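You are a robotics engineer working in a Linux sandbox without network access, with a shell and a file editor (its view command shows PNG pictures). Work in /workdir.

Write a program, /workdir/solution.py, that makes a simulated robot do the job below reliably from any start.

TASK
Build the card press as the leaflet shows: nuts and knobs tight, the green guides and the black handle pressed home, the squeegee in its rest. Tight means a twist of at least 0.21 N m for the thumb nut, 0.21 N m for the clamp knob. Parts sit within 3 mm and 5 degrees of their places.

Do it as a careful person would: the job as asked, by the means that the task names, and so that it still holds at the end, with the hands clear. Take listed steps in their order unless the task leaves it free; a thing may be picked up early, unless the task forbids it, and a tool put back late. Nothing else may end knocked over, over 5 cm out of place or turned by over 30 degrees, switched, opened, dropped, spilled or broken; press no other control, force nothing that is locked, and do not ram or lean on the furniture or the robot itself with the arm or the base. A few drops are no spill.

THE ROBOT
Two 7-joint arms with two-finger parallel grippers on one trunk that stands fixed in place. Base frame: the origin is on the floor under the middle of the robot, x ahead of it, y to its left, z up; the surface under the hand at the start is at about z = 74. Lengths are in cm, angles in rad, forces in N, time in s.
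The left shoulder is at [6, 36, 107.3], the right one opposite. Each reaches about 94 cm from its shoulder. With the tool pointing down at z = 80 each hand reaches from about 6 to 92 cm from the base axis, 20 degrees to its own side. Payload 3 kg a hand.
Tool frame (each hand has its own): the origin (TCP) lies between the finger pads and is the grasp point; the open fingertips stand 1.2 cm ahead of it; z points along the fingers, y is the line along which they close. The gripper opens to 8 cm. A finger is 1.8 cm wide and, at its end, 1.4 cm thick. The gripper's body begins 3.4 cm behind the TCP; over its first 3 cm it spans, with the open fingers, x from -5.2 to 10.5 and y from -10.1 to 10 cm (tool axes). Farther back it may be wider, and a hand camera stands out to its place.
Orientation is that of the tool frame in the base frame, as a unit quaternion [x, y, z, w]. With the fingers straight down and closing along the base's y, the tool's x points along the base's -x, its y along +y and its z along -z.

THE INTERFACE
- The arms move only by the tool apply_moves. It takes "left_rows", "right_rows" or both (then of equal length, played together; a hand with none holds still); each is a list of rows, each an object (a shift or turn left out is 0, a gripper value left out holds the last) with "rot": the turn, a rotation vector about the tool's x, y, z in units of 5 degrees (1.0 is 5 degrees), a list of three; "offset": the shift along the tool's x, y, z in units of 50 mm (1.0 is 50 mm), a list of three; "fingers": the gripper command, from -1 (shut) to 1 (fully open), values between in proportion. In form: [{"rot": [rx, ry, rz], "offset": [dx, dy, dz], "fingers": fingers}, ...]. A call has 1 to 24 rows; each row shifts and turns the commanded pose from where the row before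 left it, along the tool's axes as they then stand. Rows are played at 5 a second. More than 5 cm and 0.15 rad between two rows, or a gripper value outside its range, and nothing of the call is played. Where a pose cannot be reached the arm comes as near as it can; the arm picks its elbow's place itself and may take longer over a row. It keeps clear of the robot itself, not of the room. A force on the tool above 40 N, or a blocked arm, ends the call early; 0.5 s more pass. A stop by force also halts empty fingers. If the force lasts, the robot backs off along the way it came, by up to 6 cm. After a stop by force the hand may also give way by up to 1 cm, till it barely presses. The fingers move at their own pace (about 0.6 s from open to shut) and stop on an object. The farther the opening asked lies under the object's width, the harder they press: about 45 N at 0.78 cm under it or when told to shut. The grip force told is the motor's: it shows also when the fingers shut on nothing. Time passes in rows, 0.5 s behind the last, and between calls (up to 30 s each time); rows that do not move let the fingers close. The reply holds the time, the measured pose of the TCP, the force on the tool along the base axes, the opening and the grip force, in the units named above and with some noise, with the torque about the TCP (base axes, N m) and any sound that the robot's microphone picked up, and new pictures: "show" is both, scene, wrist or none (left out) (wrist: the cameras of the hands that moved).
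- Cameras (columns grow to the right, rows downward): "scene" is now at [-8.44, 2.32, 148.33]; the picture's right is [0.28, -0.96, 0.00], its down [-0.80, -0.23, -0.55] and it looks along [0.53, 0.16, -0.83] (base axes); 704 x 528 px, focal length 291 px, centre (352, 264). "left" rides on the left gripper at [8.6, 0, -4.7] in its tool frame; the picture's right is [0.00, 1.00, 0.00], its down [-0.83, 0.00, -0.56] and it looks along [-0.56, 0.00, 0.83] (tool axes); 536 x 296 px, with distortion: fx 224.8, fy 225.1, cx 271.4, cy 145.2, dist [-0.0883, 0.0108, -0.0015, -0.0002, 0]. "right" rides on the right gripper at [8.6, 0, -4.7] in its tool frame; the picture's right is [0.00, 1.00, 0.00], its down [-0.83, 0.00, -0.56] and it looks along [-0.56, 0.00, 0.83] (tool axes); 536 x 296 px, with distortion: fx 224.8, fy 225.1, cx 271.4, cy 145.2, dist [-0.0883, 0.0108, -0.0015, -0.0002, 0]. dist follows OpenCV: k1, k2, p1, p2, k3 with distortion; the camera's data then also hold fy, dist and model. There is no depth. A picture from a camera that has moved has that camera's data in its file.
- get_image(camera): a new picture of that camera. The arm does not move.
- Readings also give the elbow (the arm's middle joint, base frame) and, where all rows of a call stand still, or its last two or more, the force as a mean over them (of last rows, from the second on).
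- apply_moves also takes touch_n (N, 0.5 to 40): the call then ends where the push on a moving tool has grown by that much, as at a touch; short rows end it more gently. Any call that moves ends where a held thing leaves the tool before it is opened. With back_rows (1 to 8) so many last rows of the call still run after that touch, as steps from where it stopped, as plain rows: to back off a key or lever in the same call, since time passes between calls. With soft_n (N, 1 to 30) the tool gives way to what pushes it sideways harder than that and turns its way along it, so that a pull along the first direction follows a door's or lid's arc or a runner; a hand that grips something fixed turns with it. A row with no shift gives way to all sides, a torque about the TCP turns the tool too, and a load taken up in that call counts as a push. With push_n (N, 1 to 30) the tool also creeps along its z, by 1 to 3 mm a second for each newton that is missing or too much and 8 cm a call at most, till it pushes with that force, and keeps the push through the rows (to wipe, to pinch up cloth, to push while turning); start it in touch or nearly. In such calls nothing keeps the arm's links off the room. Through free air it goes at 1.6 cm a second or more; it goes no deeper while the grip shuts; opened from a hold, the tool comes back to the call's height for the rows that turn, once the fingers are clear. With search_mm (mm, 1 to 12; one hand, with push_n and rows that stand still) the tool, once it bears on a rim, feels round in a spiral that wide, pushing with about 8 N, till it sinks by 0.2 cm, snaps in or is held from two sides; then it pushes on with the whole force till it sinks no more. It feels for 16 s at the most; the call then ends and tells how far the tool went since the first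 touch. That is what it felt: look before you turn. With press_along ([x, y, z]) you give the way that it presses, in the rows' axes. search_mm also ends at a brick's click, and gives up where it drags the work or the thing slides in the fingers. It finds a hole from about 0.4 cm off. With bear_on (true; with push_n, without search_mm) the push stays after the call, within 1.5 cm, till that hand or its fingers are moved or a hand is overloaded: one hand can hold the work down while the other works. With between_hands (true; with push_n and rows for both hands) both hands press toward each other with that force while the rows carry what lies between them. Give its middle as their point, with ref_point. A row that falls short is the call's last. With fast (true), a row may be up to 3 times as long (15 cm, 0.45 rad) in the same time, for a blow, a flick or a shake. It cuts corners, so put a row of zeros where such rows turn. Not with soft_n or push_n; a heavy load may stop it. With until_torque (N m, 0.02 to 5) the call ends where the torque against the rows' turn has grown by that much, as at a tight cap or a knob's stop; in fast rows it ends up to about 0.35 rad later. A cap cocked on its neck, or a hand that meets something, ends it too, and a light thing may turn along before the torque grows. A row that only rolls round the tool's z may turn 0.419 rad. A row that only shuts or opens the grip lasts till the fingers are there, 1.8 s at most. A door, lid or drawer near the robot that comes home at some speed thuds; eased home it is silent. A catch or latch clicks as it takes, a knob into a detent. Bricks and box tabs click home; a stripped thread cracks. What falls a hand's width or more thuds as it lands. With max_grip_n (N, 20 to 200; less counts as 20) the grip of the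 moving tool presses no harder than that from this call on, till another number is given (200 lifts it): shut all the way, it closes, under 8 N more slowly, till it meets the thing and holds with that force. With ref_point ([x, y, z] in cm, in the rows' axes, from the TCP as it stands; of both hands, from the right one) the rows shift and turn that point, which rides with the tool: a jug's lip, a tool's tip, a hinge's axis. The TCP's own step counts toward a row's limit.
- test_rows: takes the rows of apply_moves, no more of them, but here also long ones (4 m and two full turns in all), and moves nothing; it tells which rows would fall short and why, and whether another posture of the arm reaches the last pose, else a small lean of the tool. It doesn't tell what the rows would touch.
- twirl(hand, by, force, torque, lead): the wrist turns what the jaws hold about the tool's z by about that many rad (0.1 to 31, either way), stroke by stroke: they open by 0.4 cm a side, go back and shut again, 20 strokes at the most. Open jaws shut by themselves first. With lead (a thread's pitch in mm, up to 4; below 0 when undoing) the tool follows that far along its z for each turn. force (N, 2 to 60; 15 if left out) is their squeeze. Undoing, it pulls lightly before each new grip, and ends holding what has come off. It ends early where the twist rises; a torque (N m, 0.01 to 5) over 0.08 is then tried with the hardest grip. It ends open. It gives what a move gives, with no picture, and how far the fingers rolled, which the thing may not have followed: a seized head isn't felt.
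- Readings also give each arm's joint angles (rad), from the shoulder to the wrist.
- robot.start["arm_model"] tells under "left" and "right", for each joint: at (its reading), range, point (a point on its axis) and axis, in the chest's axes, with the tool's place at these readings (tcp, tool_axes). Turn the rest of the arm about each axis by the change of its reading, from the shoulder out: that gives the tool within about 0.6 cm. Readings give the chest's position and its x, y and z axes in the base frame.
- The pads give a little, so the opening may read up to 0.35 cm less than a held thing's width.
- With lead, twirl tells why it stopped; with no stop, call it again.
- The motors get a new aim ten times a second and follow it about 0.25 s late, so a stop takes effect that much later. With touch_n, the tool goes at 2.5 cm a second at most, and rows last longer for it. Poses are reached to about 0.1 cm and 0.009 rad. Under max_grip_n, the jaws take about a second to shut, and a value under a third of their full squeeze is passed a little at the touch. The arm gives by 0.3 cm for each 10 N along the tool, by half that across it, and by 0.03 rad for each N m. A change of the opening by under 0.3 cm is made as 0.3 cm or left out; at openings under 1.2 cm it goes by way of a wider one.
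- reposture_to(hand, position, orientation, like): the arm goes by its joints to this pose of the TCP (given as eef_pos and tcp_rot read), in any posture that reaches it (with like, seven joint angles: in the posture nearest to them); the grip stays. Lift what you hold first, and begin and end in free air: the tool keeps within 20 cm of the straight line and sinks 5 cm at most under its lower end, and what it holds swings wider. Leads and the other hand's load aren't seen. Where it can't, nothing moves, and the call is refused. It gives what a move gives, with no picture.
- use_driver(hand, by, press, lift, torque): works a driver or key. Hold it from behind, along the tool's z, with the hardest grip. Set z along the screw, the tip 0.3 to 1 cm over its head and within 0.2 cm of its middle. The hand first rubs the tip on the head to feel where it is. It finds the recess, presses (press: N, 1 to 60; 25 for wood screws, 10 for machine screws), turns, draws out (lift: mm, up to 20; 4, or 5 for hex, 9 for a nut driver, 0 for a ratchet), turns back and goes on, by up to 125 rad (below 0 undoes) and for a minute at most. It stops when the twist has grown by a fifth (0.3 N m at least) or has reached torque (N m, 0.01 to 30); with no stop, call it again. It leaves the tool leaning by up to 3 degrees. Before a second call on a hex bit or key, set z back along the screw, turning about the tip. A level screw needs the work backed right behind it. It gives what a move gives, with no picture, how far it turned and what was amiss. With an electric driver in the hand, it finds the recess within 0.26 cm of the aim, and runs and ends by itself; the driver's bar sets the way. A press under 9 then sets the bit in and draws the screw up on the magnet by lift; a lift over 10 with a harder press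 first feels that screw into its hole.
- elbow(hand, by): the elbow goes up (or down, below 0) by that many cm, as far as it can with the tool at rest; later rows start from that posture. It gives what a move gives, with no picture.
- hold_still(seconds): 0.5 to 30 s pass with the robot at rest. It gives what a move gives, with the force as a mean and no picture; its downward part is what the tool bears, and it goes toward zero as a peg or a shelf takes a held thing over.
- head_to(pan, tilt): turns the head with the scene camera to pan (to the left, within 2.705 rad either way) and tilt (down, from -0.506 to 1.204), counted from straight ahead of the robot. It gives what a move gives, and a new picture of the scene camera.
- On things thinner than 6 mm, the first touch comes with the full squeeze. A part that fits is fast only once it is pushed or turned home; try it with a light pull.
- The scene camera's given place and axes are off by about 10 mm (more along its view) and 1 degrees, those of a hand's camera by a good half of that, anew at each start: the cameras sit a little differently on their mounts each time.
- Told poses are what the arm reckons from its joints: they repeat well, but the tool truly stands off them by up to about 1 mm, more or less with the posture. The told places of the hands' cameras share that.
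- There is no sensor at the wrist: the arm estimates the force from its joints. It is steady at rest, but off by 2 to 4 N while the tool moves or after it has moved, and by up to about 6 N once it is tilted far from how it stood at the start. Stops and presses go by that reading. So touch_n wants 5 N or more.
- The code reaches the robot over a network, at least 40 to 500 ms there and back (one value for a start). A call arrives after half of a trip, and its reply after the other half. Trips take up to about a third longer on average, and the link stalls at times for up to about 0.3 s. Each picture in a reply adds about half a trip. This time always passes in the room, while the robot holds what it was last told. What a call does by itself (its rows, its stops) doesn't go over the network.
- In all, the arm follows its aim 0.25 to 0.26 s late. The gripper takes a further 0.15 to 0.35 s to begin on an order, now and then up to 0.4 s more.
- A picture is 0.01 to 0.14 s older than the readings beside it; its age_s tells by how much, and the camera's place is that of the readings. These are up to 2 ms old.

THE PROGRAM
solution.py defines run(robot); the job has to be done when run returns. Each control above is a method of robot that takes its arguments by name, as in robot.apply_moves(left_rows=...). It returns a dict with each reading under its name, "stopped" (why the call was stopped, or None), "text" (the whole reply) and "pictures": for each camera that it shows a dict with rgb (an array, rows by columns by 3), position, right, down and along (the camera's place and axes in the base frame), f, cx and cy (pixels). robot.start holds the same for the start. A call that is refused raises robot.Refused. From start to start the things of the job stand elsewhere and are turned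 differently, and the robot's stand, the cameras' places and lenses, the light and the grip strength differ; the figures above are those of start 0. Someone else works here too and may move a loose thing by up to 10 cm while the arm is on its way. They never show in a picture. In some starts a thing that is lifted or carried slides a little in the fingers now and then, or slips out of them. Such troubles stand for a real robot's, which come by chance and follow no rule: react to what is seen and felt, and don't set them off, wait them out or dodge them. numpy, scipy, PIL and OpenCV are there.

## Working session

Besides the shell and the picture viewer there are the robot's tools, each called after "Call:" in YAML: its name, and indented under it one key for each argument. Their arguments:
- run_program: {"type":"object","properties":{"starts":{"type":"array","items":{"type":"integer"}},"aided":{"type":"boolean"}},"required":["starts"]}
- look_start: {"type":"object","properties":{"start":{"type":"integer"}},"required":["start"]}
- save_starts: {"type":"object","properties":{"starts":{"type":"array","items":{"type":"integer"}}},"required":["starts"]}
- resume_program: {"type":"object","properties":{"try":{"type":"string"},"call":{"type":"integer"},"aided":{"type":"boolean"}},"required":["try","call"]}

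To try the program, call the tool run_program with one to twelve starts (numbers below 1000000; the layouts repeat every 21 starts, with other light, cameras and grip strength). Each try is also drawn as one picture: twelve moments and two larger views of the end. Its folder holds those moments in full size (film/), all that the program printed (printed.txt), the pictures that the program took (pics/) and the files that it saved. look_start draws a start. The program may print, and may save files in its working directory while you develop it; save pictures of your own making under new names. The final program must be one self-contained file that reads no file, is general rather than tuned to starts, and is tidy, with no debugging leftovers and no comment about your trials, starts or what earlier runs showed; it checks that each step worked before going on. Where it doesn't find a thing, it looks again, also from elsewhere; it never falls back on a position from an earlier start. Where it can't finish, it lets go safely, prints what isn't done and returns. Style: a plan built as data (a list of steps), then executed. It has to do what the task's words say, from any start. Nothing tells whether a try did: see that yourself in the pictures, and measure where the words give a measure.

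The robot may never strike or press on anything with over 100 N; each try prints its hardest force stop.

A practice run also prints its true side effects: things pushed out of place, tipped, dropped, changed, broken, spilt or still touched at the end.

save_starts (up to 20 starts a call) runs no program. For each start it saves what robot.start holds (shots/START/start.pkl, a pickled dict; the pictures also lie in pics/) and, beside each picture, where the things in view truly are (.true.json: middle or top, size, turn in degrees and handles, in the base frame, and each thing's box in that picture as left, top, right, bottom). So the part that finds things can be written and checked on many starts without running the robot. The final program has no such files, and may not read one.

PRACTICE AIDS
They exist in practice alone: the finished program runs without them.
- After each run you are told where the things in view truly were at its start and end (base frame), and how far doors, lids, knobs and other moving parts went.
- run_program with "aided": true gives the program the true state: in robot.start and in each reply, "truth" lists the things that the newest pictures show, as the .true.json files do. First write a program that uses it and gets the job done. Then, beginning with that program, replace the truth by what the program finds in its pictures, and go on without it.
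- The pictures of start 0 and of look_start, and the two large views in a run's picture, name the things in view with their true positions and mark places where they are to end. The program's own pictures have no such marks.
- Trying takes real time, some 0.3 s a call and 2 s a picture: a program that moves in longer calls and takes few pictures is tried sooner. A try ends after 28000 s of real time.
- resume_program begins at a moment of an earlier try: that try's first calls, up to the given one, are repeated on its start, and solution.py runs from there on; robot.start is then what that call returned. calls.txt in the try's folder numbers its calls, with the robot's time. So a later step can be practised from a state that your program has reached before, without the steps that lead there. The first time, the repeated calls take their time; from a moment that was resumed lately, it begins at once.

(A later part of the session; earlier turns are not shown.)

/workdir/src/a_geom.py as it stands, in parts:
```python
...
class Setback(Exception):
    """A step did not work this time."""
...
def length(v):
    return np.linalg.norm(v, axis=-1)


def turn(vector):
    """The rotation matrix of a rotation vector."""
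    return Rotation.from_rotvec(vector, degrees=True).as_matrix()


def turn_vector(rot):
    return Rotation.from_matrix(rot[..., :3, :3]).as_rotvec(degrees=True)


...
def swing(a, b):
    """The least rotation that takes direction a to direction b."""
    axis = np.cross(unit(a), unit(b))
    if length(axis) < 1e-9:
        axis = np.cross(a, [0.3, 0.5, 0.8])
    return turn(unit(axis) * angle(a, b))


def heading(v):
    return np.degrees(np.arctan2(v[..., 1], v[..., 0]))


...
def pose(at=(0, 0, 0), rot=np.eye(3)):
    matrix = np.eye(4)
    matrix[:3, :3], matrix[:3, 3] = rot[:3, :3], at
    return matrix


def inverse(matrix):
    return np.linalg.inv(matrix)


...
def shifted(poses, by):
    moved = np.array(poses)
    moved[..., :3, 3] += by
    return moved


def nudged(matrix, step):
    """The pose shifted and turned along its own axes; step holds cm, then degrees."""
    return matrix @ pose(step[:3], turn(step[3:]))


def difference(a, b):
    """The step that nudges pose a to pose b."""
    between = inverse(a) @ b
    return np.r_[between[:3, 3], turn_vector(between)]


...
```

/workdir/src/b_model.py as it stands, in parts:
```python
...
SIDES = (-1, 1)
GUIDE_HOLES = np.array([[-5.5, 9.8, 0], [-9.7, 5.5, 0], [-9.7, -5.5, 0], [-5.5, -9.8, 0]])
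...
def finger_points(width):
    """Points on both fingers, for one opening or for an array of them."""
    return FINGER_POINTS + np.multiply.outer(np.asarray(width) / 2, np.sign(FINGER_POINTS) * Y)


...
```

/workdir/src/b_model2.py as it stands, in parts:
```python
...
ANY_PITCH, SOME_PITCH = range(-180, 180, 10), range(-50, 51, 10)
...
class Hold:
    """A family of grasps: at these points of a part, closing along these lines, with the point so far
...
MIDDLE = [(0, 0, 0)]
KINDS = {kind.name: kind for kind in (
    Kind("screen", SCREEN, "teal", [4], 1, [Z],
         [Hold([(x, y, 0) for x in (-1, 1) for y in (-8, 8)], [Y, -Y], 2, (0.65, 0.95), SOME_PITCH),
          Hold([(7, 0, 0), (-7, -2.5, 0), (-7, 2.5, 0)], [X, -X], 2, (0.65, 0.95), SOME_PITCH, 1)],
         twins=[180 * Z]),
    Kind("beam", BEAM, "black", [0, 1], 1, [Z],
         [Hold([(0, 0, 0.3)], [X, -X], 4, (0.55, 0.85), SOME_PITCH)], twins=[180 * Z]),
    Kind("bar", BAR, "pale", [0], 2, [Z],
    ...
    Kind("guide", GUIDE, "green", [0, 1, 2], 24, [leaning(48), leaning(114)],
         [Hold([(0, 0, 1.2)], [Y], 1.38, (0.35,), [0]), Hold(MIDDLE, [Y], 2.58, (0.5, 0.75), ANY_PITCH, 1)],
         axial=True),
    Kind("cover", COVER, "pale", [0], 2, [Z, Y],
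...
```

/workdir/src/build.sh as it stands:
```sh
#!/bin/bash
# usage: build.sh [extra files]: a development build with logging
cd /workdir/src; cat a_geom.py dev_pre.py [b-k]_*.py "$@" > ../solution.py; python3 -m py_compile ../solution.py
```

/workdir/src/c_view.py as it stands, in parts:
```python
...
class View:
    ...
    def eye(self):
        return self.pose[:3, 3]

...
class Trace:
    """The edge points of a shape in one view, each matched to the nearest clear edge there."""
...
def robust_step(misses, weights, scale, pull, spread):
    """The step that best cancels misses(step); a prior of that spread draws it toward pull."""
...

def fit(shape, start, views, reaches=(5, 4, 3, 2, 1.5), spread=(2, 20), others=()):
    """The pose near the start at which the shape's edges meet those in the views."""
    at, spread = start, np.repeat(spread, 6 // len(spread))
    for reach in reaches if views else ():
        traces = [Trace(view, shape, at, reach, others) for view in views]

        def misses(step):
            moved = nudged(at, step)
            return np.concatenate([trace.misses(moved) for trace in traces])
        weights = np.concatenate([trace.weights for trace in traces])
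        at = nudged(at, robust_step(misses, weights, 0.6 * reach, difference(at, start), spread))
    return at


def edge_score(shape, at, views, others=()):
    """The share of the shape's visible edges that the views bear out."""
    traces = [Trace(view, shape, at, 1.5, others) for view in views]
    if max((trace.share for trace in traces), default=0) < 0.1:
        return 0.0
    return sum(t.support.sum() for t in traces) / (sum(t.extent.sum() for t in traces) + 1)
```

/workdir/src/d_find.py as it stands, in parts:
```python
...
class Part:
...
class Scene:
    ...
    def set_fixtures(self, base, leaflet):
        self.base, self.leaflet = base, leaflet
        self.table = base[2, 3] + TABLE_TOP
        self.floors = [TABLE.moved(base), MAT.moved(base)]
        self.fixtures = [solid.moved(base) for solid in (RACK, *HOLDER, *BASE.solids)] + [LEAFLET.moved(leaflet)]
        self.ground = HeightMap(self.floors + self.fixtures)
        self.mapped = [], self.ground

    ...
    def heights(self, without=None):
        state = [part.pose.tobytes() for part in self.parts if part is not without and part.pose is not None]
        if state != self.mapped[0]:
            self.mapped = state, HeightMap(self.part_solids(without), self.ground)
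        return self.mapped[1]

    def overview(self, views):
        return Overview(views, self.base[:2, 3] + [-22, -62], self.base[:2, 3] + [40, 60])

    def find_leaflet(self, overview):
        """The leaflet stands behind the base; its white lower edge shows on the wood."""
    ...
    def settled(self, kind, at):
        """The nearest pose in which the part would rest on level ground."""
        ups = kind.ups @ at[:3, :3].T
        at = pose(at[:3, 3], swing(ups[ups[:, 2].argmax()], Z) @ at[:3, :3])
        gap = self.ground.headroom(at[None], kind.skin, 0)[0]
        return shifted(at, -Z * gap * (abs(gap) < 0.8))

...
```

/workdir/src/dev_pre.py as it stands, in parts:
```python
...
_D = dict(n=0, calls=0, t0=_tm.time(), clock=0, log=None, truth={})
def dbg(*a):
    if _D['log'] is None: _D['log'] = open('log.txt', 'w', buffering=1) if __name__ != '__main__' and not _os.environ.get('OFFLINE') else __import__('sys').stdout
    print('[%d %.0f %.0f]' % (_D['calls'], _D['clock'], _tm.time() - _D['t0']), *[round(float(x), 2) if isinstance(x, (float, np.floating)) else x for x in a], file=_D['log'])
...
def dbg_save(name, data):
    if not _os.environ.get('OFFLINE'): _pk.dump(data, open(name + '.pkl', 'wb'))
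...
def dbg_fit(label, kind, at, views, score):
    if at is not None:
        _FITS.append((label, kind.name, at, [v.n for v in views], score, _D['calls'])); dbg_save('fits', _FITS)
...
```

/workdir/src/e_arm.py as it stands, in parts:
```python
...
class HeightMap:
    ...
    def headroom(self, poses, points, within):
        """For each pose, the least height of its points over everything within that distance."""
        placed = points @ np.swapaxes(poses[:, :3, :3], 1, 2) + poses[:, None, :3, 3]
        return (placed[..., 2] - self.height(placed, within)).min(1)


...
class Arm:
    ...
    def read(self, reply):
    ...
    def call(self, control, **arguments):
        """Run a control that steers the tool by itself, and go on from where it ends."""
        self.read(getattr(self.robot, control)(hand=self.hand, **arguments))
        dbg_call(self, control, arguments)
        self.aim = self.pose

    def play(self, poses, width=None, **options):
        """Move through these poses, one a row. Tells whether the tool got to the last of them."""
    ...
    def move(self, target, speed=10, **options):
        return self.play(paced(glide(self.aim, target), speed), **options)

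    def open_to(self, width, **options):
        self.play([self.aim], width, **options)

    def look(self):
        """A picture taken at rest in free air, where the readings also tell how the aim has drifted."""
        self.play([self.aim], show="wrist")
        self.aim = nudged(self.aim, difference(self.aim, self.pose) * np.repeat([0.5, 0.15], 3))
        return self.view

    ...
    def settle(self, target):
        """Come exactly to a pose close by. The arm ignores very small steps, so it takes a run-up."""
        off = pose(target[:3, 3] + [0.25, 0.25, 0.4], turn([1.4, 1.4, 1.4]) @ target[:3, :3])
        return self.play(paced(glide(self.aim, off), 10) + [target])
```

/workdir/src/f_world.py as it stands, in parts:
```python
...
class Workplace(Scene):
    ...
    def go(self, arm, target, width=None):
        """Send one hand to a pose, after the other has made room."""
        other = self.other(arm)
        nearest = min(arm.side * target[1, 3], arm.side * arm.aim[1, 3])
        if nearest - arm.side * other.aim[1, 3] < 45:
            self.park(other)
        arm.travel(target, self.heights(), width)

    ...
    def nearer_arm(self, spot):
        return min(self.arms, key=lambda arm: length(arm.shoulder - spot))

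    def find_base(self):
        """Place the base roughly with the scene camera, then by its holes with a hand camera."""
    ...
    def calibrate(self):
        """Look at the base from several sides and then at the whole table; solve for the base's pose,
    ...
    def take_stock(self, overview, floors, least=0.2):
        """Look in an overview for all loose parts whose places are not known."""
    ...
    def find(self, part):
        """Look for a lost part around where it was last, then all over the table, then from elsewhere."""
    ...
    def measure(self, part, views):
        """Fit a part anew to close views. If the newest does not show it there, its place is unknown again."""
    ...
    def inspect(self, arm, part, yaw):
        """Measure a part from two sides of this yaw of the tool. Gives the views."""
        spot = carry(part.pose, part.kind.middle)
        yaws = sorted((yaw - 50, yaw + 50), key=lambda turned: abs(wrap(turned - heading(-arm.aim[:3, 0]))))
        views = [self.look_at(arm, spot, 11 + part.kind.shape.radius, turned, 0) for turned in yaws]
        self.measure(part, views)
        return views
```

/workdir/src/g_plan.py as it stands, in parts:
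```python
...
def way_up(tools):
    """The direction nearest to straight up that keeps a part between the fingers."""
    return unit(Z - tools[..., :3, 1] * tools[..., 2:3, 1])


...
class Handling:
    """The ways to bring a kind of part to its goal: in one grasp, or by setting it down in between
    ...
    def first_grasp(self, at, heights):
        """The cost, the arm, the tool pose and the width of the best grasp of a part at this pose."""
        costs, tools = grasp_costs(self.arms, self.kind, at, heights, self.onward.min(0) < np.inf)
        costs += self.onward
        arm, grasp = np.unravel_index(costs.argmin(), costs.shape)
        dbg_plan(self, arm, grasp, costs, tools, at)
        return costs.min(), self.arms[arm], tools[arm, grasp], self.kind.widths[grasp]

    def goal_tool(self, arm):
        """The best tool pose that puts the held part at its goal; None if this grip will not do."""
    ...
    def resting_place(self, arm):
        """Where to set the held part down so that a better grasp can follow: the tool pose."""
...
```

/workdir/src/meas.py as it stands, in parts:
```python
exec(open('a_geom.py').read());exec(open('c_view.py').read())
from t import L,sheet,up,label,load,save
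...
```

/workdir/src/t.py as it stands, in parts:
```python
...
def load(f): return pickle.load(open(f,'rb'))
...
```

```bash
cd /workdir && head -5 runs/009_start0/calls.txt; tail -3 runs/009_start0/calls.txt; tail -3 runs/009_start0/log.txt | cut -c1-300; python3 - <<'E'
import json,glob
for f in sorted(glob.glob('/workdir/shots/0/pics/*scene.true.json')):
    d=json.load(open(f))
    for t in (d if isinstance(d,list) else d.get('things',d)): print({k:v for k,v in t.items() if k!='box'})
E
```

```text
1 3.3 s apply_moves
2 5.1 s apply_moves
3 5.9 s apply_moves
4 8.2 s apply_moves
5 9.0 s apply_moves
61 99.2 s apply_moves
62 101.0 s apply_moves
63 101.8 s apply_moves
[61 99 62]     l 1  v30 [52.13 32.7  92.44] e [ 0.12 -0.    0.03] [ 0.1 -0.1 -0. ] F [-2.  2.  1.] T [-0.32 -0.4   0.05] w 8.01 0
[62 101 63]     l 5 {'width': 8}  [66.07 32.72 92.42] e [0.07 0.03 0.02] [ 0.1  0.  -0. ] F [-2.  2.  0.] T [-0.19 -0.13  0.25] w 8.01 0
[63 102 64]     l 1  v31 [66.06 32.71 92.45] e [0.06 0.03 0.05] [ 0.1 -0.1  0. ] F [-2.  2.  0.] T [-0.19 -0.1   0.24] w 8.01 0
{'name': 'bearing block', 'centre': [66.0, 12.5, 75.4], 'size': [2.4, 6.4, 2.0], 'yaw': 0.0, 'tilt': 29, 'foot_top_z': [74.0, 76.9]}
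{'name': 'bearing cover', 'centre': [51.4, -21.8, 75.0], 'size': [2.4, 6.4, 0.9], 'yaw': 18.0, 'tilt': 10, 'foot_top_z': [74.0, 76.1]}
{'name': 'bearing block', 'centre': [51.5, -3.0, 75.9], 'size': [2.4, 6.4, 2.0], 'yaw': -90.0, 'tilt': 0, 'foot_top_z': [74.9, 76.8]}
{'name': 'bearing cover', 'centre': [57.7, -19.7, 75.3], 'size': [2.4, 6.4, 0.9], 'yaw': -13.0, 'tilt': 0, 'foot_top_z': [74.9, 75.8]}
{'name': 'hinge beam', 'centre': [41.5, 52.0, 77.1], 'size': [23.4, 6.2, 4.4], 'yaw': -90.0, 'tilt': 0, 'foot_top_z': [74.9, 79.3]}
{'name': 'small screen', 'centre': [59.8, 60.8, 76.3], 'size': [18.0, 16.0, 2.8], 'yaw': 119.0, 'tilt': 0, 'foot_top_z': [74.9, 77.7]}
{'name': 'clamp bar', 'centre': [61.0, -6.0, 75.3], 'size': [16.0, 4.0, 0.9], 'yaw': -90.0, 'tilt': 0, 'foot_top_z': [74.9, 75.8]}
{'name': 'card squeegee', 'centre': [35.0, 52.0, 77.8], 'size': [10.0, 1.6, 5.5], 'yaw': -90.0, 'tilt': 0, 'foot_top_z': [75.1, 80.6]}
{'name': 'thumb nut', 'centre': [50.8, 3.7, 75.6], 'size': [2.8, 2.8, 1.5], 'yaw': 5.0, 'tilt': 0, 'foot_top_z': [74.9, 76.4]}
{'name': 'thumb nut', 'centre': [32.8, -0.1, 75.6], 'size': [2.8, 2.8, 1.5], 'yaw': -38.0, 'tilt': 0, 'foot_top_z': [74.9, 76.4]}
{'name': 'clamp knob', 'centre': [37.5, -18.4, 75.8], 'size': [2.8, 2.8, 1.8], 'yaw': 109.0, 'tilt': 0, 'foot_top_z': [74.9, 76.7]}
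{'name': 'clamp knob', 'centre': [48.6, -8.7, 75.8], 'size': [2.8, 2.8, 1.8], 'yaw': -62.0, 'tilt': 0, 'foot_top_z': [74.9, 76.7]}
{'name': 'screen guide', 'centre': [30.5, 23.3, 75.1], 'size': [2.6, 2.6, 3.3], 'yaw': -154.0, 'tilt': 114, 'foot_top_z': [72.8, 77.5]}
{'name': 'screen guide', 'centre': [31.2, -22.6, 75.1], 'size': [2.6, 2.6, 3.3], 'yaw': -159.0, 'tilt': 114, 'foot_top_z': [73.1, 77.1]}
{'name': 'screen guide', 'centre': [66.6, -5.5, 75.1], 'size': [2.6, 2.6, 3.3], 'yaw': 129.0, 'tilt': 114, 'foot_top_z': [73.1, 77.1]}
{'name': 'screen guide', 'centre': [29.8, -14.5, 75.3], 'size': [2.6, 2.6, 3.3], 'yaw': -176.0, 'tilt': 48, 'foot_top_z': [73.1, 77.5]}
```

```bash
cd /workdir/src && python3 - <<'E'
s=open('c_view.py').read()
s=s.replace('''def fit(shape, start, views, reaches=(5, 4, 3, 2, 1.5), spread=(2, 20), others=()):
    """The pose near the start at which the shape's edges meet those in the views."""
    at, spread = start, np.repeat(spread, 6 // len(spread))
    for reach in reaches if views else ():
        traces = [Trace(view, shape, at, reach, others) for view in views]

        def misses(step):
            moved = nudged(at, step)
            return np.concatenate([trace.misses(moved) for trace in traces])
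        weights = np.concatenate([trace.weights for trace in traces])
        at = nudged(at, robust_step(misses, weights, 0.6 * reach, difference(at, start), spread))
    return at
''','''def fit(shape, start, views, reaches=(5, 4, 3, 2, 1.5), spread=(2, 20), others=(), within=np.eye(4)):
    """The pose near the start at which the shape's edges meet those in the views. With a pose of the
    shape within a frame, the start and the spread are those of that frame."""
    at, spread = start, np.repeat(spread, 6 // len(spread))
    for reach in reaches if views else ():
        traces = [Trace(view, shape, at @ within, reach, others) for view in views]

        def misses(step):
            moved = nudged(at, step) @ within
            return np.concatenate([trace.misses(moved) for trace in traces])
        weights = np.concatenate([trace.weights for trace in traces])
        at = nudged(at, robust_step(misses, weights, 0.6 * reach, difference(at, start), spread))
    return at @ within
''')
open('c_view.py','w').write(s)
s=open('b_model2.py').read()
s=s.replace('''[Hold([(0, 0, 0.3)], [X, -X], 4, (0.55, 0.85), SOME_PITCH)]''','''[Hold([(0, 0, 0.3)], [X, -X], 4, (0.55, 0.9, 1.25), SOME_PITCH)]''')
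s=s.replace('''[Hold([(0, 0, 1.2)], [Y], 1.38, (0.35,), [0]), Hold(MIDDLE, [Y], 2.58, (0.5, 0.75), ANY_PITCH, 1)],
         axial=True),''','''[Hold([(0, 0, 1.2)], [Y], 1.38, (0.35,), [0]), Hold(MIDDLE, [Y], 2.58, (0.5, 0.75, 0.92), ANY_PITCH, 1),
          Hold([(0, 0, -1.25)], [Y], 0.76, (0.6,), range(-120, 121, 10), 5)],
         axial=True, slack=8),''')
open('b_model2.py','w').write(s)
E
cat > h_skill.py <<'E'


# ---------------------------------------------------------------- handling parts

@dataclass
class Step:
    """A part and its place on the base or on an earlier part. way: how far above that place it first
    meets what takes it; finish: what makes it fast."""
    name: str
    spot: tuple
    way: float
    finish: str = "lay"
    on: str = "base"
    yaw: float = 0


class Builder(Workplace):

    def goal(self, step):
        carrier = [part.pose for part in self.parts if part.kind.name == step.on] or [self.base]
        return carrier[0] @ pose(step.spot, turn(Z * step.yaw))

    def pick(self, part, handling):
        """Measure a loose part, take it and lift it a little. Gives the arm."""
        cost, arm, tool, width = handling.first_grasp(part.pose, self.heights(part))
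        looker = arm if cost < np.inf else self.nearer_arm(part.pose[:3, 3])
        views = self.inspect(looker, part, heading(-tool[:3, 0]) if cost < np.inf else 0)
        cost, arm, tool, width = handling.first_grasp(part.pose, self.heights(part))
        if cost == np.inf:
            raise Setback(f"the fingers cannot get at the {part.kind.name}")
        roomy = self.heights(part).headroom(tool[None], finger_points(width + 1.4), 0.45)[0] > 0.07
        self.go(arm, shifted(tool, 3.2 * way_up(tool)), min(8, width + (1.4 if roomy else 0.7)))
        before = part.pose
        self.measure(part, views + [arm.look()])
        tool = self.follow(part.kind, tool, before, part.pose)
        if not (arm.settle(shifted(tool, 2.5 * way_up(tool))) and arm.move(tool, 2.5, touch_n=8)):
            arm.move(shifted(arm.aim, 4 * way_up(tool)))
            raise Setback(f"the fingers met something on the way to the {part.kind.name}")
        arm.grip = inverse(arm.pose) @ part.pose
        arm.open_to(0)
        arm.load, part.pose, part.last_seen = part, None, part.pose[:3, 3]
        arm.move(shifted(tool, 3 * Z), 6)
        self.check_grip(arm)
        return arm

    @staticmethod
    def follow(kind, tool, before, now):
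        """The tool pose that goes with a better estimate of a part's pose."""
        if kind.fold > 12:
            now = pose(now[:3, 3], swing(before[:3, 2], now[:3, 2]) @ before[:3, :3])
        now = min(now @ kind.symmetries, key=lambda at: length(difference(before, at)[3:]))
        change = difference(before, now)
        dbg('follow', change)
        if length(change[:3]) > 0.4 or length(change[3:]) > 8:
            raise Setback(f"the {kind.name} lies otherwise than it seemed")
        return now @ inverse(before) @ tool

    def check_grip(self, arm):
        """See how the held part sits in the fingers."""
        kind, view = arm.load.kind, arm.look()
        if arm.width < 0.3:
            arm.load.last_seen, arm.load = arm.pose[:3, 3], None
            raise Setback(f"the {kind.name} is not in the fingers")
        fits = [fit(kind.shape, arm.pose, [view], (5, 4, 3, 2, 1.5), (0.1, 0.1, 0.01, 0.7, 0.7, 0.7), within=arm.grip),
                fit(kind.shape, arm.pose, [view], (12, 8, 6, 4, 3, 2, 1.5), (0.5, 0.1, 0.5, 3, 10, 3), within=arm.grip)]
        scores = [edge_score(kind.shape, at, [view]) for at in fits]
        for at, score in zip(fits, scores):
            dbg_grip(arm, at, score, view)
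        arm.grip = inverse(arm.pose) @ fits[int(scores[1] > scores[0] + 0.1)]

    def let_go(self, arm, lift=3):
        part, tool = arm.load, arm.aim
        part.pose, arm.load = arm.pose @ arm.grip, None
        arm.open_to(arm.width + 1)
        arm.move(shifted(tool, lift * way_up(tool)), 6)

    def set_down(self, arm, handling):
        part, tool = arm.load, handling.resting_place(arm)
        self.go(arm, shifted(tool, 3 * Z))
        arm.move(shifted(tool, 0.03 * Z), 2.5, touch_n=7)
        self.let_go(arm)
        part.pose = self.settled(part.kind, part.pose)

    def insert(self, arm, tool, step):
        placed = tool @ arm.grip
        self.go(arm, shifted(tool, (step.way + 0.8) * Z))
        self.check_grip(arm)
        tool = placed @ inverse(arm.grip)
        arm.settle(shifted(tool, (step.way + 0.3) * Z))
        arm.move(tool, 1.2, touch_n=9)
        dbg('inserted', difference(placed, arm.pose @ arm.grip))
        if step.finish != "lay" or arm.pose[2, 3] > tool[2, 3] + 0.25:
            arm.play([arm.aim] * 5, push_n=28 if step.finish == "press" else 10, search_mm=3, show="wrist")
            dbg('searched', difference(placed, arm.pose @ arm.grip))
        if step.finish == "screw":
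            for _ in range(5):
                arm.call("twirl", by=31, torque=0.3, lead=2)
                dbg('twirled', difference(placed, arm.pose @ arm.grip))
                if arm.stopped:
                    break
            arm.play([arm.aim], show="wrist")
        self.let_go(arm)

    def build(self, step):
        kind, goal = KINDS[step.name], self.goal(step)
        loose = [part for part in self.parts if part.kind is kind and not part.seated]
        for part in loose:
            self.find(part)
        handling = Handling(self, kind, goal, self.heights())
        part = min(loose, key=lambda part: handling.first_grasp(part.pose, self.heights(part))[0])
        for _ in range(4):
            arm = self.pick(part, handling)
            tool = handling.goal_tool(arm)
            if tool is not None:
                break
            self.set_down(arm, handling)
        self.insert(arm, tool, step)
        self.inspect(arm, part, heading(-arm.aim[:3, 0]))
        dbg('RESULT', step.name, min((difference(goal, at) for at in part.pose @ kind.symmetries), key=lambda d: length(d[3:])))
        part.seated = True
E
cat > k_run.py <<'E'


# ---------------------------------------------------------------- the leaflet

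PLAN = [*(Step("block", (10.5, 10.5 * side, 0.97), 4.4) for side in SIDES),
        Step("beam", (9.2, 0, 1), 1.9),
        *(Step("cover", (10.5, 10.5 * side, 2.39), 2.45) for side in SIDES),
        *(Step("nut", (12.6, 10.5 * side, 3.83), 1.57, "screw") for side in SIDES),
        *(Step("guide", hole + 0.2 * Z, 1.1, "press") for hole in GUIDE_HOLES),
        Step("screen", (-0.95, 0, 1.2), 1.8),
        Step("bar", (-1.3, 0, 1.44), 2.4, on="beam", yaw=90),
        *(Step("knob", (-1.3, 5.5 * side, 3.08), 1.52, "screw", on="beam") for side in SIDES),
        Step("handle", (-7, 0, 2.8), 1.15, "press", on="screen"),
        Step("squeegee", (-12.5, 0, 3.7), 1.1)]
E
cat >> dev_pre.py <<'E'
def dbg_grip(arm, at, score, view):
    dbg_fit('grip', arm.load.kind, at, [view], score)
    g = inverse(arm.pose) @ at
    dbg('grip', arm.load.kind.name, score, g[:3, 3], 'change', (g - arm.grip)[:3, 3], turn_vector(g @ inverse(arm.grip)).round(1))
def dbg_checkpoint(w, number):
    state = dict(number=number, calls=_D['calls'], n=_D['n'], base=w.base, leaflet=w.leaflet, parts=[(p.kind.name, p.pose, p.last_seen, p.seated) for p in w.parts],
                 arms=[dict(correction=a.correction, white=a.white, mounts=[np.mean(a.mounts, 0)] * 20, mount=a.mount, aim=a.aim) for a in w.arms], model=(w.robot.start['arm_model'], w.robot.start['chest position']))
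    dbg_save('ck%d' % number, state); dbg_save('base', (w.base, [a.correction for a in w.arms])); dbg('=== STEP', number, PLAN[number].name if number < len(PLAN) else 'end')
def dbg_restore(robot):
    state = _pk.loads(__import__('base64').b64decode(_RESUME))
    robot.start.setdefault('arm_model', state['model'][0]); robot.start.setdefault('chest position', state['model'][1])
    w = Builder(robot); w.set_fixtures(state['base'], state['leaflet']); _D['calls'] = state['calls']
    w.parts = [Part(KINDS[n], *r) for n, *r in state['parts']]
    for a, d in zip(w.arms, state['arms']): a.__dict__.update(d)
    return w, state['number']
E
cat > x_run.py <<'E'


def run(robot):
    import traceback
    if robot.start['clock'] > 1:
        w, first = dbg_restore(robot)
    else:
        w, first = Builder(robot), 0
        w.find_base(); ov = w.overview(w.calibrate()); w.find_leaflet(ov)
        w.parts = [Part(KINDS[s.name]) for s in PLAN]; w.take_stock(ov, [w.table + 0.6])
    for number in range(first, LAST):
        dbg_checkpoint(w, number)
        for attempt in range(3):
            try:
                w.build(PLAN[number]); break
            except Setback as e:
                dbg('SETBACK', e); print(number, e)
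                if any(a.load for a in w.arms): return
        else: return
    dbg_checkpoint(w, LAST)
E
echo "LAST = 6" > x_opt.py; ./build.sh x_run.py x_opt.py; export OMP_NUM_THREADS=1 OPENBLAS_NUM_THREADS=1; time python3 p1.py | cut -c1-420
```

```text
0 (9s) bl:L0 bl:R1 be:L0 co:L0 co:L10 nu:L0 nu:L0 gu:L2>2,L48 gu:L44>22,R48 gu:R20>44,R48 gu:L20>14,R44>22,R48 sc:L0 ba:L0 kn:L0 kn:L0 ha:L0 sq:L1
1 (10s) bl:L0 bl:L0 be:L0 co:L0 co:R0 nu:L0 nu:L0 gu:R26>18,R48 gu:R44>22,R48 gu:L14>4,R44>22,R48 gu:!!NOGRASP([-13.78 -40.53  -0.89] tilt 114.0/135 yaw -44.6 d0) sc:L0 ba:R0 kn:L19 kn:R30>46,R30>46,L0 ha:R0 sq:L1
2 (9s) bl:L0 bl:L0 be:L0 co:L0 co:R0 nu:L0 nu:L0 gu:R44>22,R48 gu:R34>32,R48 gu:L14>4,R44>22,R48 gu:L14>4,R44>22,R48 sc:L0 ba:L0 kn:R0 kn:L0 ha:L0 sq:R11
3 (9s) bl:L0 bl:L0 be:L0 co:L0 co:R0 nu:L0 nu:L45 gu:R44>22,R48 gu:L44>22,R48 gu:L34>28,R48 gu:!!NOGRASP([ 18.76 -25.51  -1.64] tilt 114.0/-25 yaw 155.5 d0) sc:L0 ba:R0 kn:R0 kn:R0 ha:L0 sq:L1
4 (10s) bl:L0 bl:L0 be:L0 co:L0 co:R0 nu:L0 nu:L0 gu:L31>18,L48 gu:R44>22,R48 gu:R34>28,R48 gu:L19>44,L48 sc:L0 ba:L5 kn:L0 kn:R0>0,L0 ha:L0 sq:L1
5 (11s) bl:L0 bl:L4 be:L0 co:L0 co:L0 nu:L0 nu:R50>26,L0 gu:L28>42,L48 gu:R34>28,R48 gu:R15>6,L44>22,R48 gu:!!NOGRASP([-14.84 -37.56  -0.67] tilt 114.0/148 yaw -31.7 d0) sc:L0 ba:R0 kn:L0 kn:L23>30,L0 ha:R0 sq:L0
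6 (10s) bl:L0 bl:!!NOGRASP([ -2.32 -45.34  -1.93] tilt 0.0/-117 yaw -170.2 d0) be:L0 co:L0 co:L12 nu:L0 nu:R30>43,L50>26,R0 gu:L1 gu:R11>2,R48 gu:R41>28,R48 gu:!!NOGRASP([-14.92 -33.01  -0.76] tilt 114.0/167 yaw -12.9 d0) sc:L0 ba:R6 kn:L0 kn:R30>46,L0 ha:R0 sq:L20
7 (9s) bl:L0 bl:R30 be:L0 co:L0 co:R15 nu:L0 nu:L0 gu:L14>14,L48 gu:R29>22,R48 gu:R24>34,R48 gu:L32>48,R48 sc:L0 ba:L0 kn:L0 kn:R0 ha:L0 sq:L2
8 (13s) bl:L0 bl:!!NOGRASP([ 22.29 -33.11  -1.93] tilt 0.0/-88 yaw -18.7 d0) be:L0 co:L10 co:L11 nu:L0 nu:R0>0,L0 gu:R44>22,L48 gu:L34>28,L48 gu:L34>28,R48 gu:L44>22,R48 sc:L0 ba:R10>10,L0 kn:R0>0,L0 kn:R0>0,L0 ha:R0>0,L0 sq:L1
9 (9s) bl:L0 bl:R10 be:L0 co:L0 co:R0 nu:L0 nu:R0 gu:R2>2,R48 gu:L16>32,R48 gu:L34>28,L48 gu:L24>34,R48 sc:L0 ba:R0 kn:L0 kn:L0 ha:R0 sq:L10
10 (9s) bl:L0 bl:R0 be:L0 co:L0 co:L0 nu:L0 nu:L50 gu:R2>2,R48 gu:L44>22,R48 gu:L34>32,R48 gu:R20>44,R48 sc:L0 ba:R0 kn:L0 kn:L0 ha:R0 sq:L10
11 (10s) bl:L0 bl:L0 be:L0 co:L0 co:R0 nu:L0 nu:L14 gu:R34>28,R48 gu:L24>34,R48 gu:L14>4,L44>22,R48 gu:R30>16,L44>22,R48 sc:L0 ba:L0 kn:L0 kn:R30>46,R30>46,L0 ha:L0 sq:L1
13 (9s) bl:L0 bl:R15 be:L0 co:L0 co:L0 nu:L0 nu:R0 gu:L44>22,L48 gu:R24>34,R48 gu:L24>34,R48 gu:L20>44,R48 sc:L0 ba:L0 kn:L0 kn:L0 ha:L0 sq:L13
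14 (9s) bl:L0 bl:L0 be:L0 co:L0 co:L0 nu:L0 nu:R13 gu:R17>18,L48 gu:L24>34,R48 gu:R14>44,R48 gu:L14>4,R44>22,R48 sc:L0 ba:L0 kn:L0 kn:L10 ha:L0 sq:L19
15 (9s) bl:L0 bl:L0 be:L0 co:L12 co:R0 nu:L0 nu:!!NOGRASP([-15.08 -24.94  -1.01] tilt 0.0/-118 yaw -155.0 d0) gu:R44>22,L48 gu:R34>28,L48 gu:R34>28,R48 gu:R20>48,R48 sc:L0 ba:L0 kn:L0 kn:L0 ha:R0 sq:L1
16 (10s) bl:L0 bl:R0 be:L0 co:L10 co:R0 nu:L0 nu:R0 gu:L11>2,R48 gu:R44>22,R48 gu:R34>28,R48 gu:R4>4,R44>22,R48 sc:L0 ba:R0 kn:L0 kn:R0 ha:L0 sq:L1
18 (11s) bl:L0 bl:L50>33,L0 be:L0 co:L0 co:R16 nu:L0 nu:L0 gu:R34>28,L48 gu:L34>28,R48 gu:L34>32,R48 gu:R34>32,R48 sc:L0 ba:R0>0,L0 kn:R0>0,L0 kn:R10>10,L0 ha:L0 sq:L1
19 (10s) bl:L0 bl:L0 be:L0 co:L9 co:L4 nu:L0 nu:R10>0,L0 gu:L44>22,L48 gu:L34>28,R48 gu:L28>42,R48 gu:L15>6,R44>22,R48 sc:L0 ba:L6 kn:L9 kn:L10 ha:L0 sq:L1
20 (10s) bl:L0 bl:L0 be:L0 co:L0 co:R4 nu:L0 nu:L0 gu:R34>28,L48 gu:R34>32,R48 gu:L37>32,R48 gu:L28>4,L44>22,L48 sc:L0 ba:L10 kn:L0 kn:R25>20,L0 ha:L0 sq:L1
real	1m37.577s
user	3m5.996s
sys	0m0.658s
```

Call:
run_program:
  starts: [1,2,3,12]
  aided: true

```text
start 1: the program ran to its end; ended at 571 s after 206 calls; force stops 0; side effects: none; picture: runs/011_start1/film.png
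truly, at the start (base frame, cm): bearing block middle [51.5, -7.0, 75.9], turned -90.0 degrees; bearing cover middle [61.2, -13.1, 75.3], turned 100.0 degrees; bearing block middle [51.5, -13.0, 75.9], turned -90.0 degrees; bearing cover middle [45.8, -37.1, 74.4], turned 41.0 degrees; hinge beam middle [41.5, 42.0, 77.1], turned -90.0 degrees; small screen middle [56.0, 38.6, 76.3], turned -74.0 degrees; clamp bar middle [63.0, -26.6, 75.3], turned 44.0 degrees; card squeegee middle [33.6, 48.7, 77.6], turned 83.0 degrees; thumb nut middle [61.2, -7.4, 75.6], turned 76.0 degrees; thumb nut middle [43.3, -7.1, 75.6], turned -93.0 degrees; clamp knob middle [31.1, -19.4, 75.1], turned -127.0 degrees; clamp knob middle [49.1, -34.9, 74.9], turned -159.0 degrees; screen guide middle [32.9, -8.5, 76.2], turned 16.0 degrees; screen guide middle [41.4, -17.8, 76.0], turned 73.0 degrees; screen guide middle [34.3, -27.1, 76.0], turned 154.0 degrees; screen guide middle [33.2, -31.7, 75.1], turned 172.0 degrees
truly, at the end (base frame, cm): bearing block middle [58.9, 2.5, 77.9], turned 90.0 degrees; bearing cover middle [58.9, 2.4, 79.3], turned -90.0 degrees; bearing block middle [58.9, 23.5, 77.9], turned -90.0 degrees; bearing cover middle [58.9, 23.6, 79.3], turned 90.0 degrees; hinge beam middle [56.6, 12.9, 79.1], turned -90.0 degrees; small screen middle [56.0, 38.6, 76.3], turned -74.0 degrees; clamp bar middle [63.0, -26.6, 75.3], turned 44.0 degrees; card squeegee middle [33.6, 48.7, 77.6], turned 83.0 degrees; thumb nut middle [61.0, 2.5, 80.5], turned -110.0 degrees; thumb nut middle [43.3, -7.1, 75.6], turned -93.0 degrees; clamp knob middle [31.1, -19.2, 75.0], turned -130.0 degrees; clamp knob middle [49.1, -34.9, 74.9], turned -159.0 degrees; screen guide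 middle [32.9, -8.3, 76.1], turned 42.0 degrees; screen guide middle [41.4, -17.8, 76.0], turned 73.0 degrees; screen guide middle [34.3, -27.1, 76.0], turned 154.0 degrees; screen guide middle [33.2, -31.7, 75.1], turned 172.0 degrees

start 2: the program ran to its end; ended at 585 s after 223 calls; force stops 0; side effects: none; picture: runs/011_start2/film.png
truly, at the start (base frame, cm): bearing block middle [43.7, -6.8, 75.9], turned -168.0 degrees; bearing cover middle [56.0, -35.8, 74.4], turned -84.0 degrees; bearing block middle [39.9, -16.9, 75.9], turned 171.0 degrees; bearing cover middle [46.5, -25.0, 75.3], turned -90.0 degrees; hinge beam middle [36.5, 42.0, 77.1], turned -90.0 degrees; small screen middle [57.8, 48.6, 76.3], turned -176.0 degrees; clamp bar middle [56.0, -16.0, 75.3], turned -90.0 degrees; card squeegee middle [30.0, 42.0, 77.8], turned -90.0 degrees; thumb nut middle [34.8, -5.7, 75.6], turned 46.0 degrees; thumb nut middle [49.1, -7.5, 75.6], turned 178.0 degrees; clamp knob middle [65.2, -19.3, 74.9], turned -114.0 degrees; clamp knob middle [61.6, -11.8, 74.9], turned 126.0 degrees; screen guide middle [35.2, -11.4, 76.0], turned -2.0 degrees; screen guide middle [32.1, -36.5, 75.1], turned -63.0 degrees; screen guide middle [33.2, -31.2, 75.1], turned -120.0 degrees; screen guide middle [38.5, -31.7, 75.1], turned 152.0 degrees
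truly, at the end (base frame, cm): bearing block middle [53.9, 23.5, 77.9], turned -90.0 degrees; bearing cover middle [54.0, 23.4, 79.3], turned 90.0 degrees; bearing block middle [53.8, 2.5, 77.9], turned 90.0 degrees; bearing cover middle [53.8, 2.5, 79.3], turned -90.0 degrees; hinge beam middle [51.4, 12.9, 79.1], turned -90.0 degrees; small screen middle [57.8, 48.6, 76.3], turned -176.0 degrees; clamp bar middle [56.0, -16.0, 75.3], turned -90.0 degrees; card squeegee middle [30.0, 42.0, 77.8], turned -90.0 degrees; thumb nut middle [34.8, -5.7, 75.6], turned 46.0 degrees; thumb nut middle [55.9, 2.4, 80.5], turned 153.0 degrees; clamp knob middle [65.2, -19.3, 74.9], turned -114.0 degrees; clamp knob middle [61.6, -11.8, 74.9], turned 126.0 degrees; screen guide middle [35.2, -11.8, 76.0], turned -35.0 degrees; screen guide middle [32.1, -36.5, 75.1], turned -63.0 degrees; screen guide middle [33.2, -31.2, 75.1], turned -120.0 degrees; screen guide middle [38.5, -31.7, 75.1], turned 152.0 degrees
0 the block is not where it was

start 3: the program ran to its end; ended at 619 s after 208 calls; force stops 0; side effects: none; picture: runs/011_start3/film.png
truly, at the start (base frame, cm): bearing block middle [48.6, -7.2, 75.9], turned 168.0 degrees; bearing cover middle [51.5, -19.0, 75.3], turned -90.0 degrees; bearing block middle [55.2, -13.3, 75.9], turned 111.0 degrees; bearing cover middle [46.4, -36.6, 74.4], turned 178.0 degrees; hinge beam middle [41.5, 42.0, 77.1], turned -90.0 degrees; small screen middle [57.8, 46.2, 76.3], turned -97.0 degrees; clamp bar middle [65.1, -36.3, 74.4], turned 159.0 degrees; card squeegee middle [35.0, 42.0, 77.8], turned -90.0 degrees; thumb nut middle [31.0, -5.7, 75.1], turned -15.0 degrees; thumb nut middle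 [42.9, -5.4, 75.6], turned -17.0 degrees; clamp knob middle [59.9, -23.5, 75.8], turned -177.0 degrees; clamp knob middle [69.7, -17.7, 74.9], turned -15.0 degrees; screen guide middle [55.8, -4.7, 76.0], turned -115.0 degrees; screen guide middle [67.6, -12.5, 75.1], turned 29.0 degrees; screen guide middle [37.1, -29.0, 76.0], turned 127.0 degrees; screen guide middle [71.9, -31.2, 75.1], turned 27.0 degrees
truly, at the end (base frame, cm): bearing block middle [58.9, 23.5, 77.9], turned 90.0 degrees; bearing cover middle [58.9, 2.5, 79.3], turned 90.0 degrees; bearing block middle [58.9, 2.5, 77.9], turned 90.0 degrees; bearing cover middle [58.9, 23.5, 79.3], turned 90.0 degrees; hinge beam middle [56.5, 12.9, 79.1], turned -90.0 degrees; small screen middle [57.8, 46.2, 76.3], turned -97.0 degrees; clamp bar middle [65.1, -36.3, 74.4], turned 159.0 degrees; card squeegee middle [35.0, 42.0, 77.8], turned -90.0 degrees; thumb nut middle [31.0, -5.7, 75.1], turned -17.0 degrees; thumb nut middle [61.1, 2.5, 80.5], turned -21.0 degrees; clamp knob middle [59.9, -23.5, 75.8], turned -177.0 degrees; clamp knob middle [69.7, -17.7, 74.9], turned -15.0 degrees; screen guide middle [55.7, -4.7, 76.0], turned -115.0 degrees; screen guide middle [67.6, -12.5, 75.1], turned 29.0 degrees; screen guide middle [37.1, -29.1, 76.0], turned 128.0 degrees; screen guide middle [71.9, -31.2, 75.1], turned 27.0 degrees

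start 12: the program ran to its end; ended at 797 s after 262 calls; force stops 0; side effects: none; picture: runs/011_start12/film.png
truly, at the start (base frame, cm): bearing block middle [46.5, -7.0, 75.9], turned -90.0 degrees; bearing cover middle [45.9, -13.1, 75.3], turned -1.0 degrees; bearing block middle [74.5, -13.0, 75.0], turned 35.0 degrees; bearing cover middle [47.9, -22.0, 75.3], turned 95.0 degrees; hinge beam middle [36.5, 42.0, 77.1], turned -90.0 degrees; small screen middle [53.0, 48.4, 76.3], turned 24.0 degrees; clamp bar middle [56.0, -16.0, 75.3], turned -90.0 degrees; card squeegee middle [25.5, 45.5, 76.8], turned 103.0 degrees; thumb nut middle [54.2, -3.7, 75.6], turned 176.0 degrees; thumb nut middle [39.7, -3.6, 75.6], turned 75.0 degrees; clamp knob middle [28.1, -12.2, 75.8], turned 121.0 degrees; clamp knob middle [29.7, -35.0, 74.9], turned -128.0 degrees; screen guide middle [28.7, -3.7, 76.0], turned 157.0 degrees; screen guide middle [39.8, -31.4, 75.4], turned -66.0 degrees; screen guide middle [40.1, -38.0, 75.1], turned -117.0 degrees; screen guide middle [52.1, -32.7, 75.1], turned -131.0 degrees
truly, at the end (base frame, cm): bearing block middle [53.7, -0.3, 77.9], turned -96.0 degrees; bearing cover middle [55.8, 20.7, 79.3], turned 84.0 degrees; bearing block middle [55.8, 20.7, 77.9], turned -96.0 degrees; bearing cover middle [53.6, -0.3, 79.3], turned -96.0 degrees; hinge beam middle [52.4, 10.6, 79.1], turned -96.0 degrees; small screen middle [53.0, 48.4, 76.3], turned 24.0 degrees; clamp bar middle [56.0, -16.0, 75.3], turned -90.0 degrees; thumb nut middle [55.8, -0.5, 80.6], turned -18.0 degrees; thumb nut middle [56.1, 2.6, 77.6], turned 21.0 degrees; clamp knob middle [28.1, -12.2, 75.8], turned 121.0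 degrees; clamp knob middle [29.7, -35.0, 74.9], turned -128.0 degrees; screen guide middle [28.7, -3.7, 76.0], turned 157.0 degrees; screen guide middle [39.9, -31.4, 75.3], turned -34.0 degrees; screen guide middle [40.1, -38.0, 75.1], turned -117.0 degrees; screen guide middle [52.1, -32.7, 75.1], turned -131.0 degrees; lifting handle middle [44.1, -27.0, 76.2], turned -82.0 degrees
2 the beam is not where it was
5 the nut is not where it was
5 the nut is not where it was
5 the nut is not where it was
```

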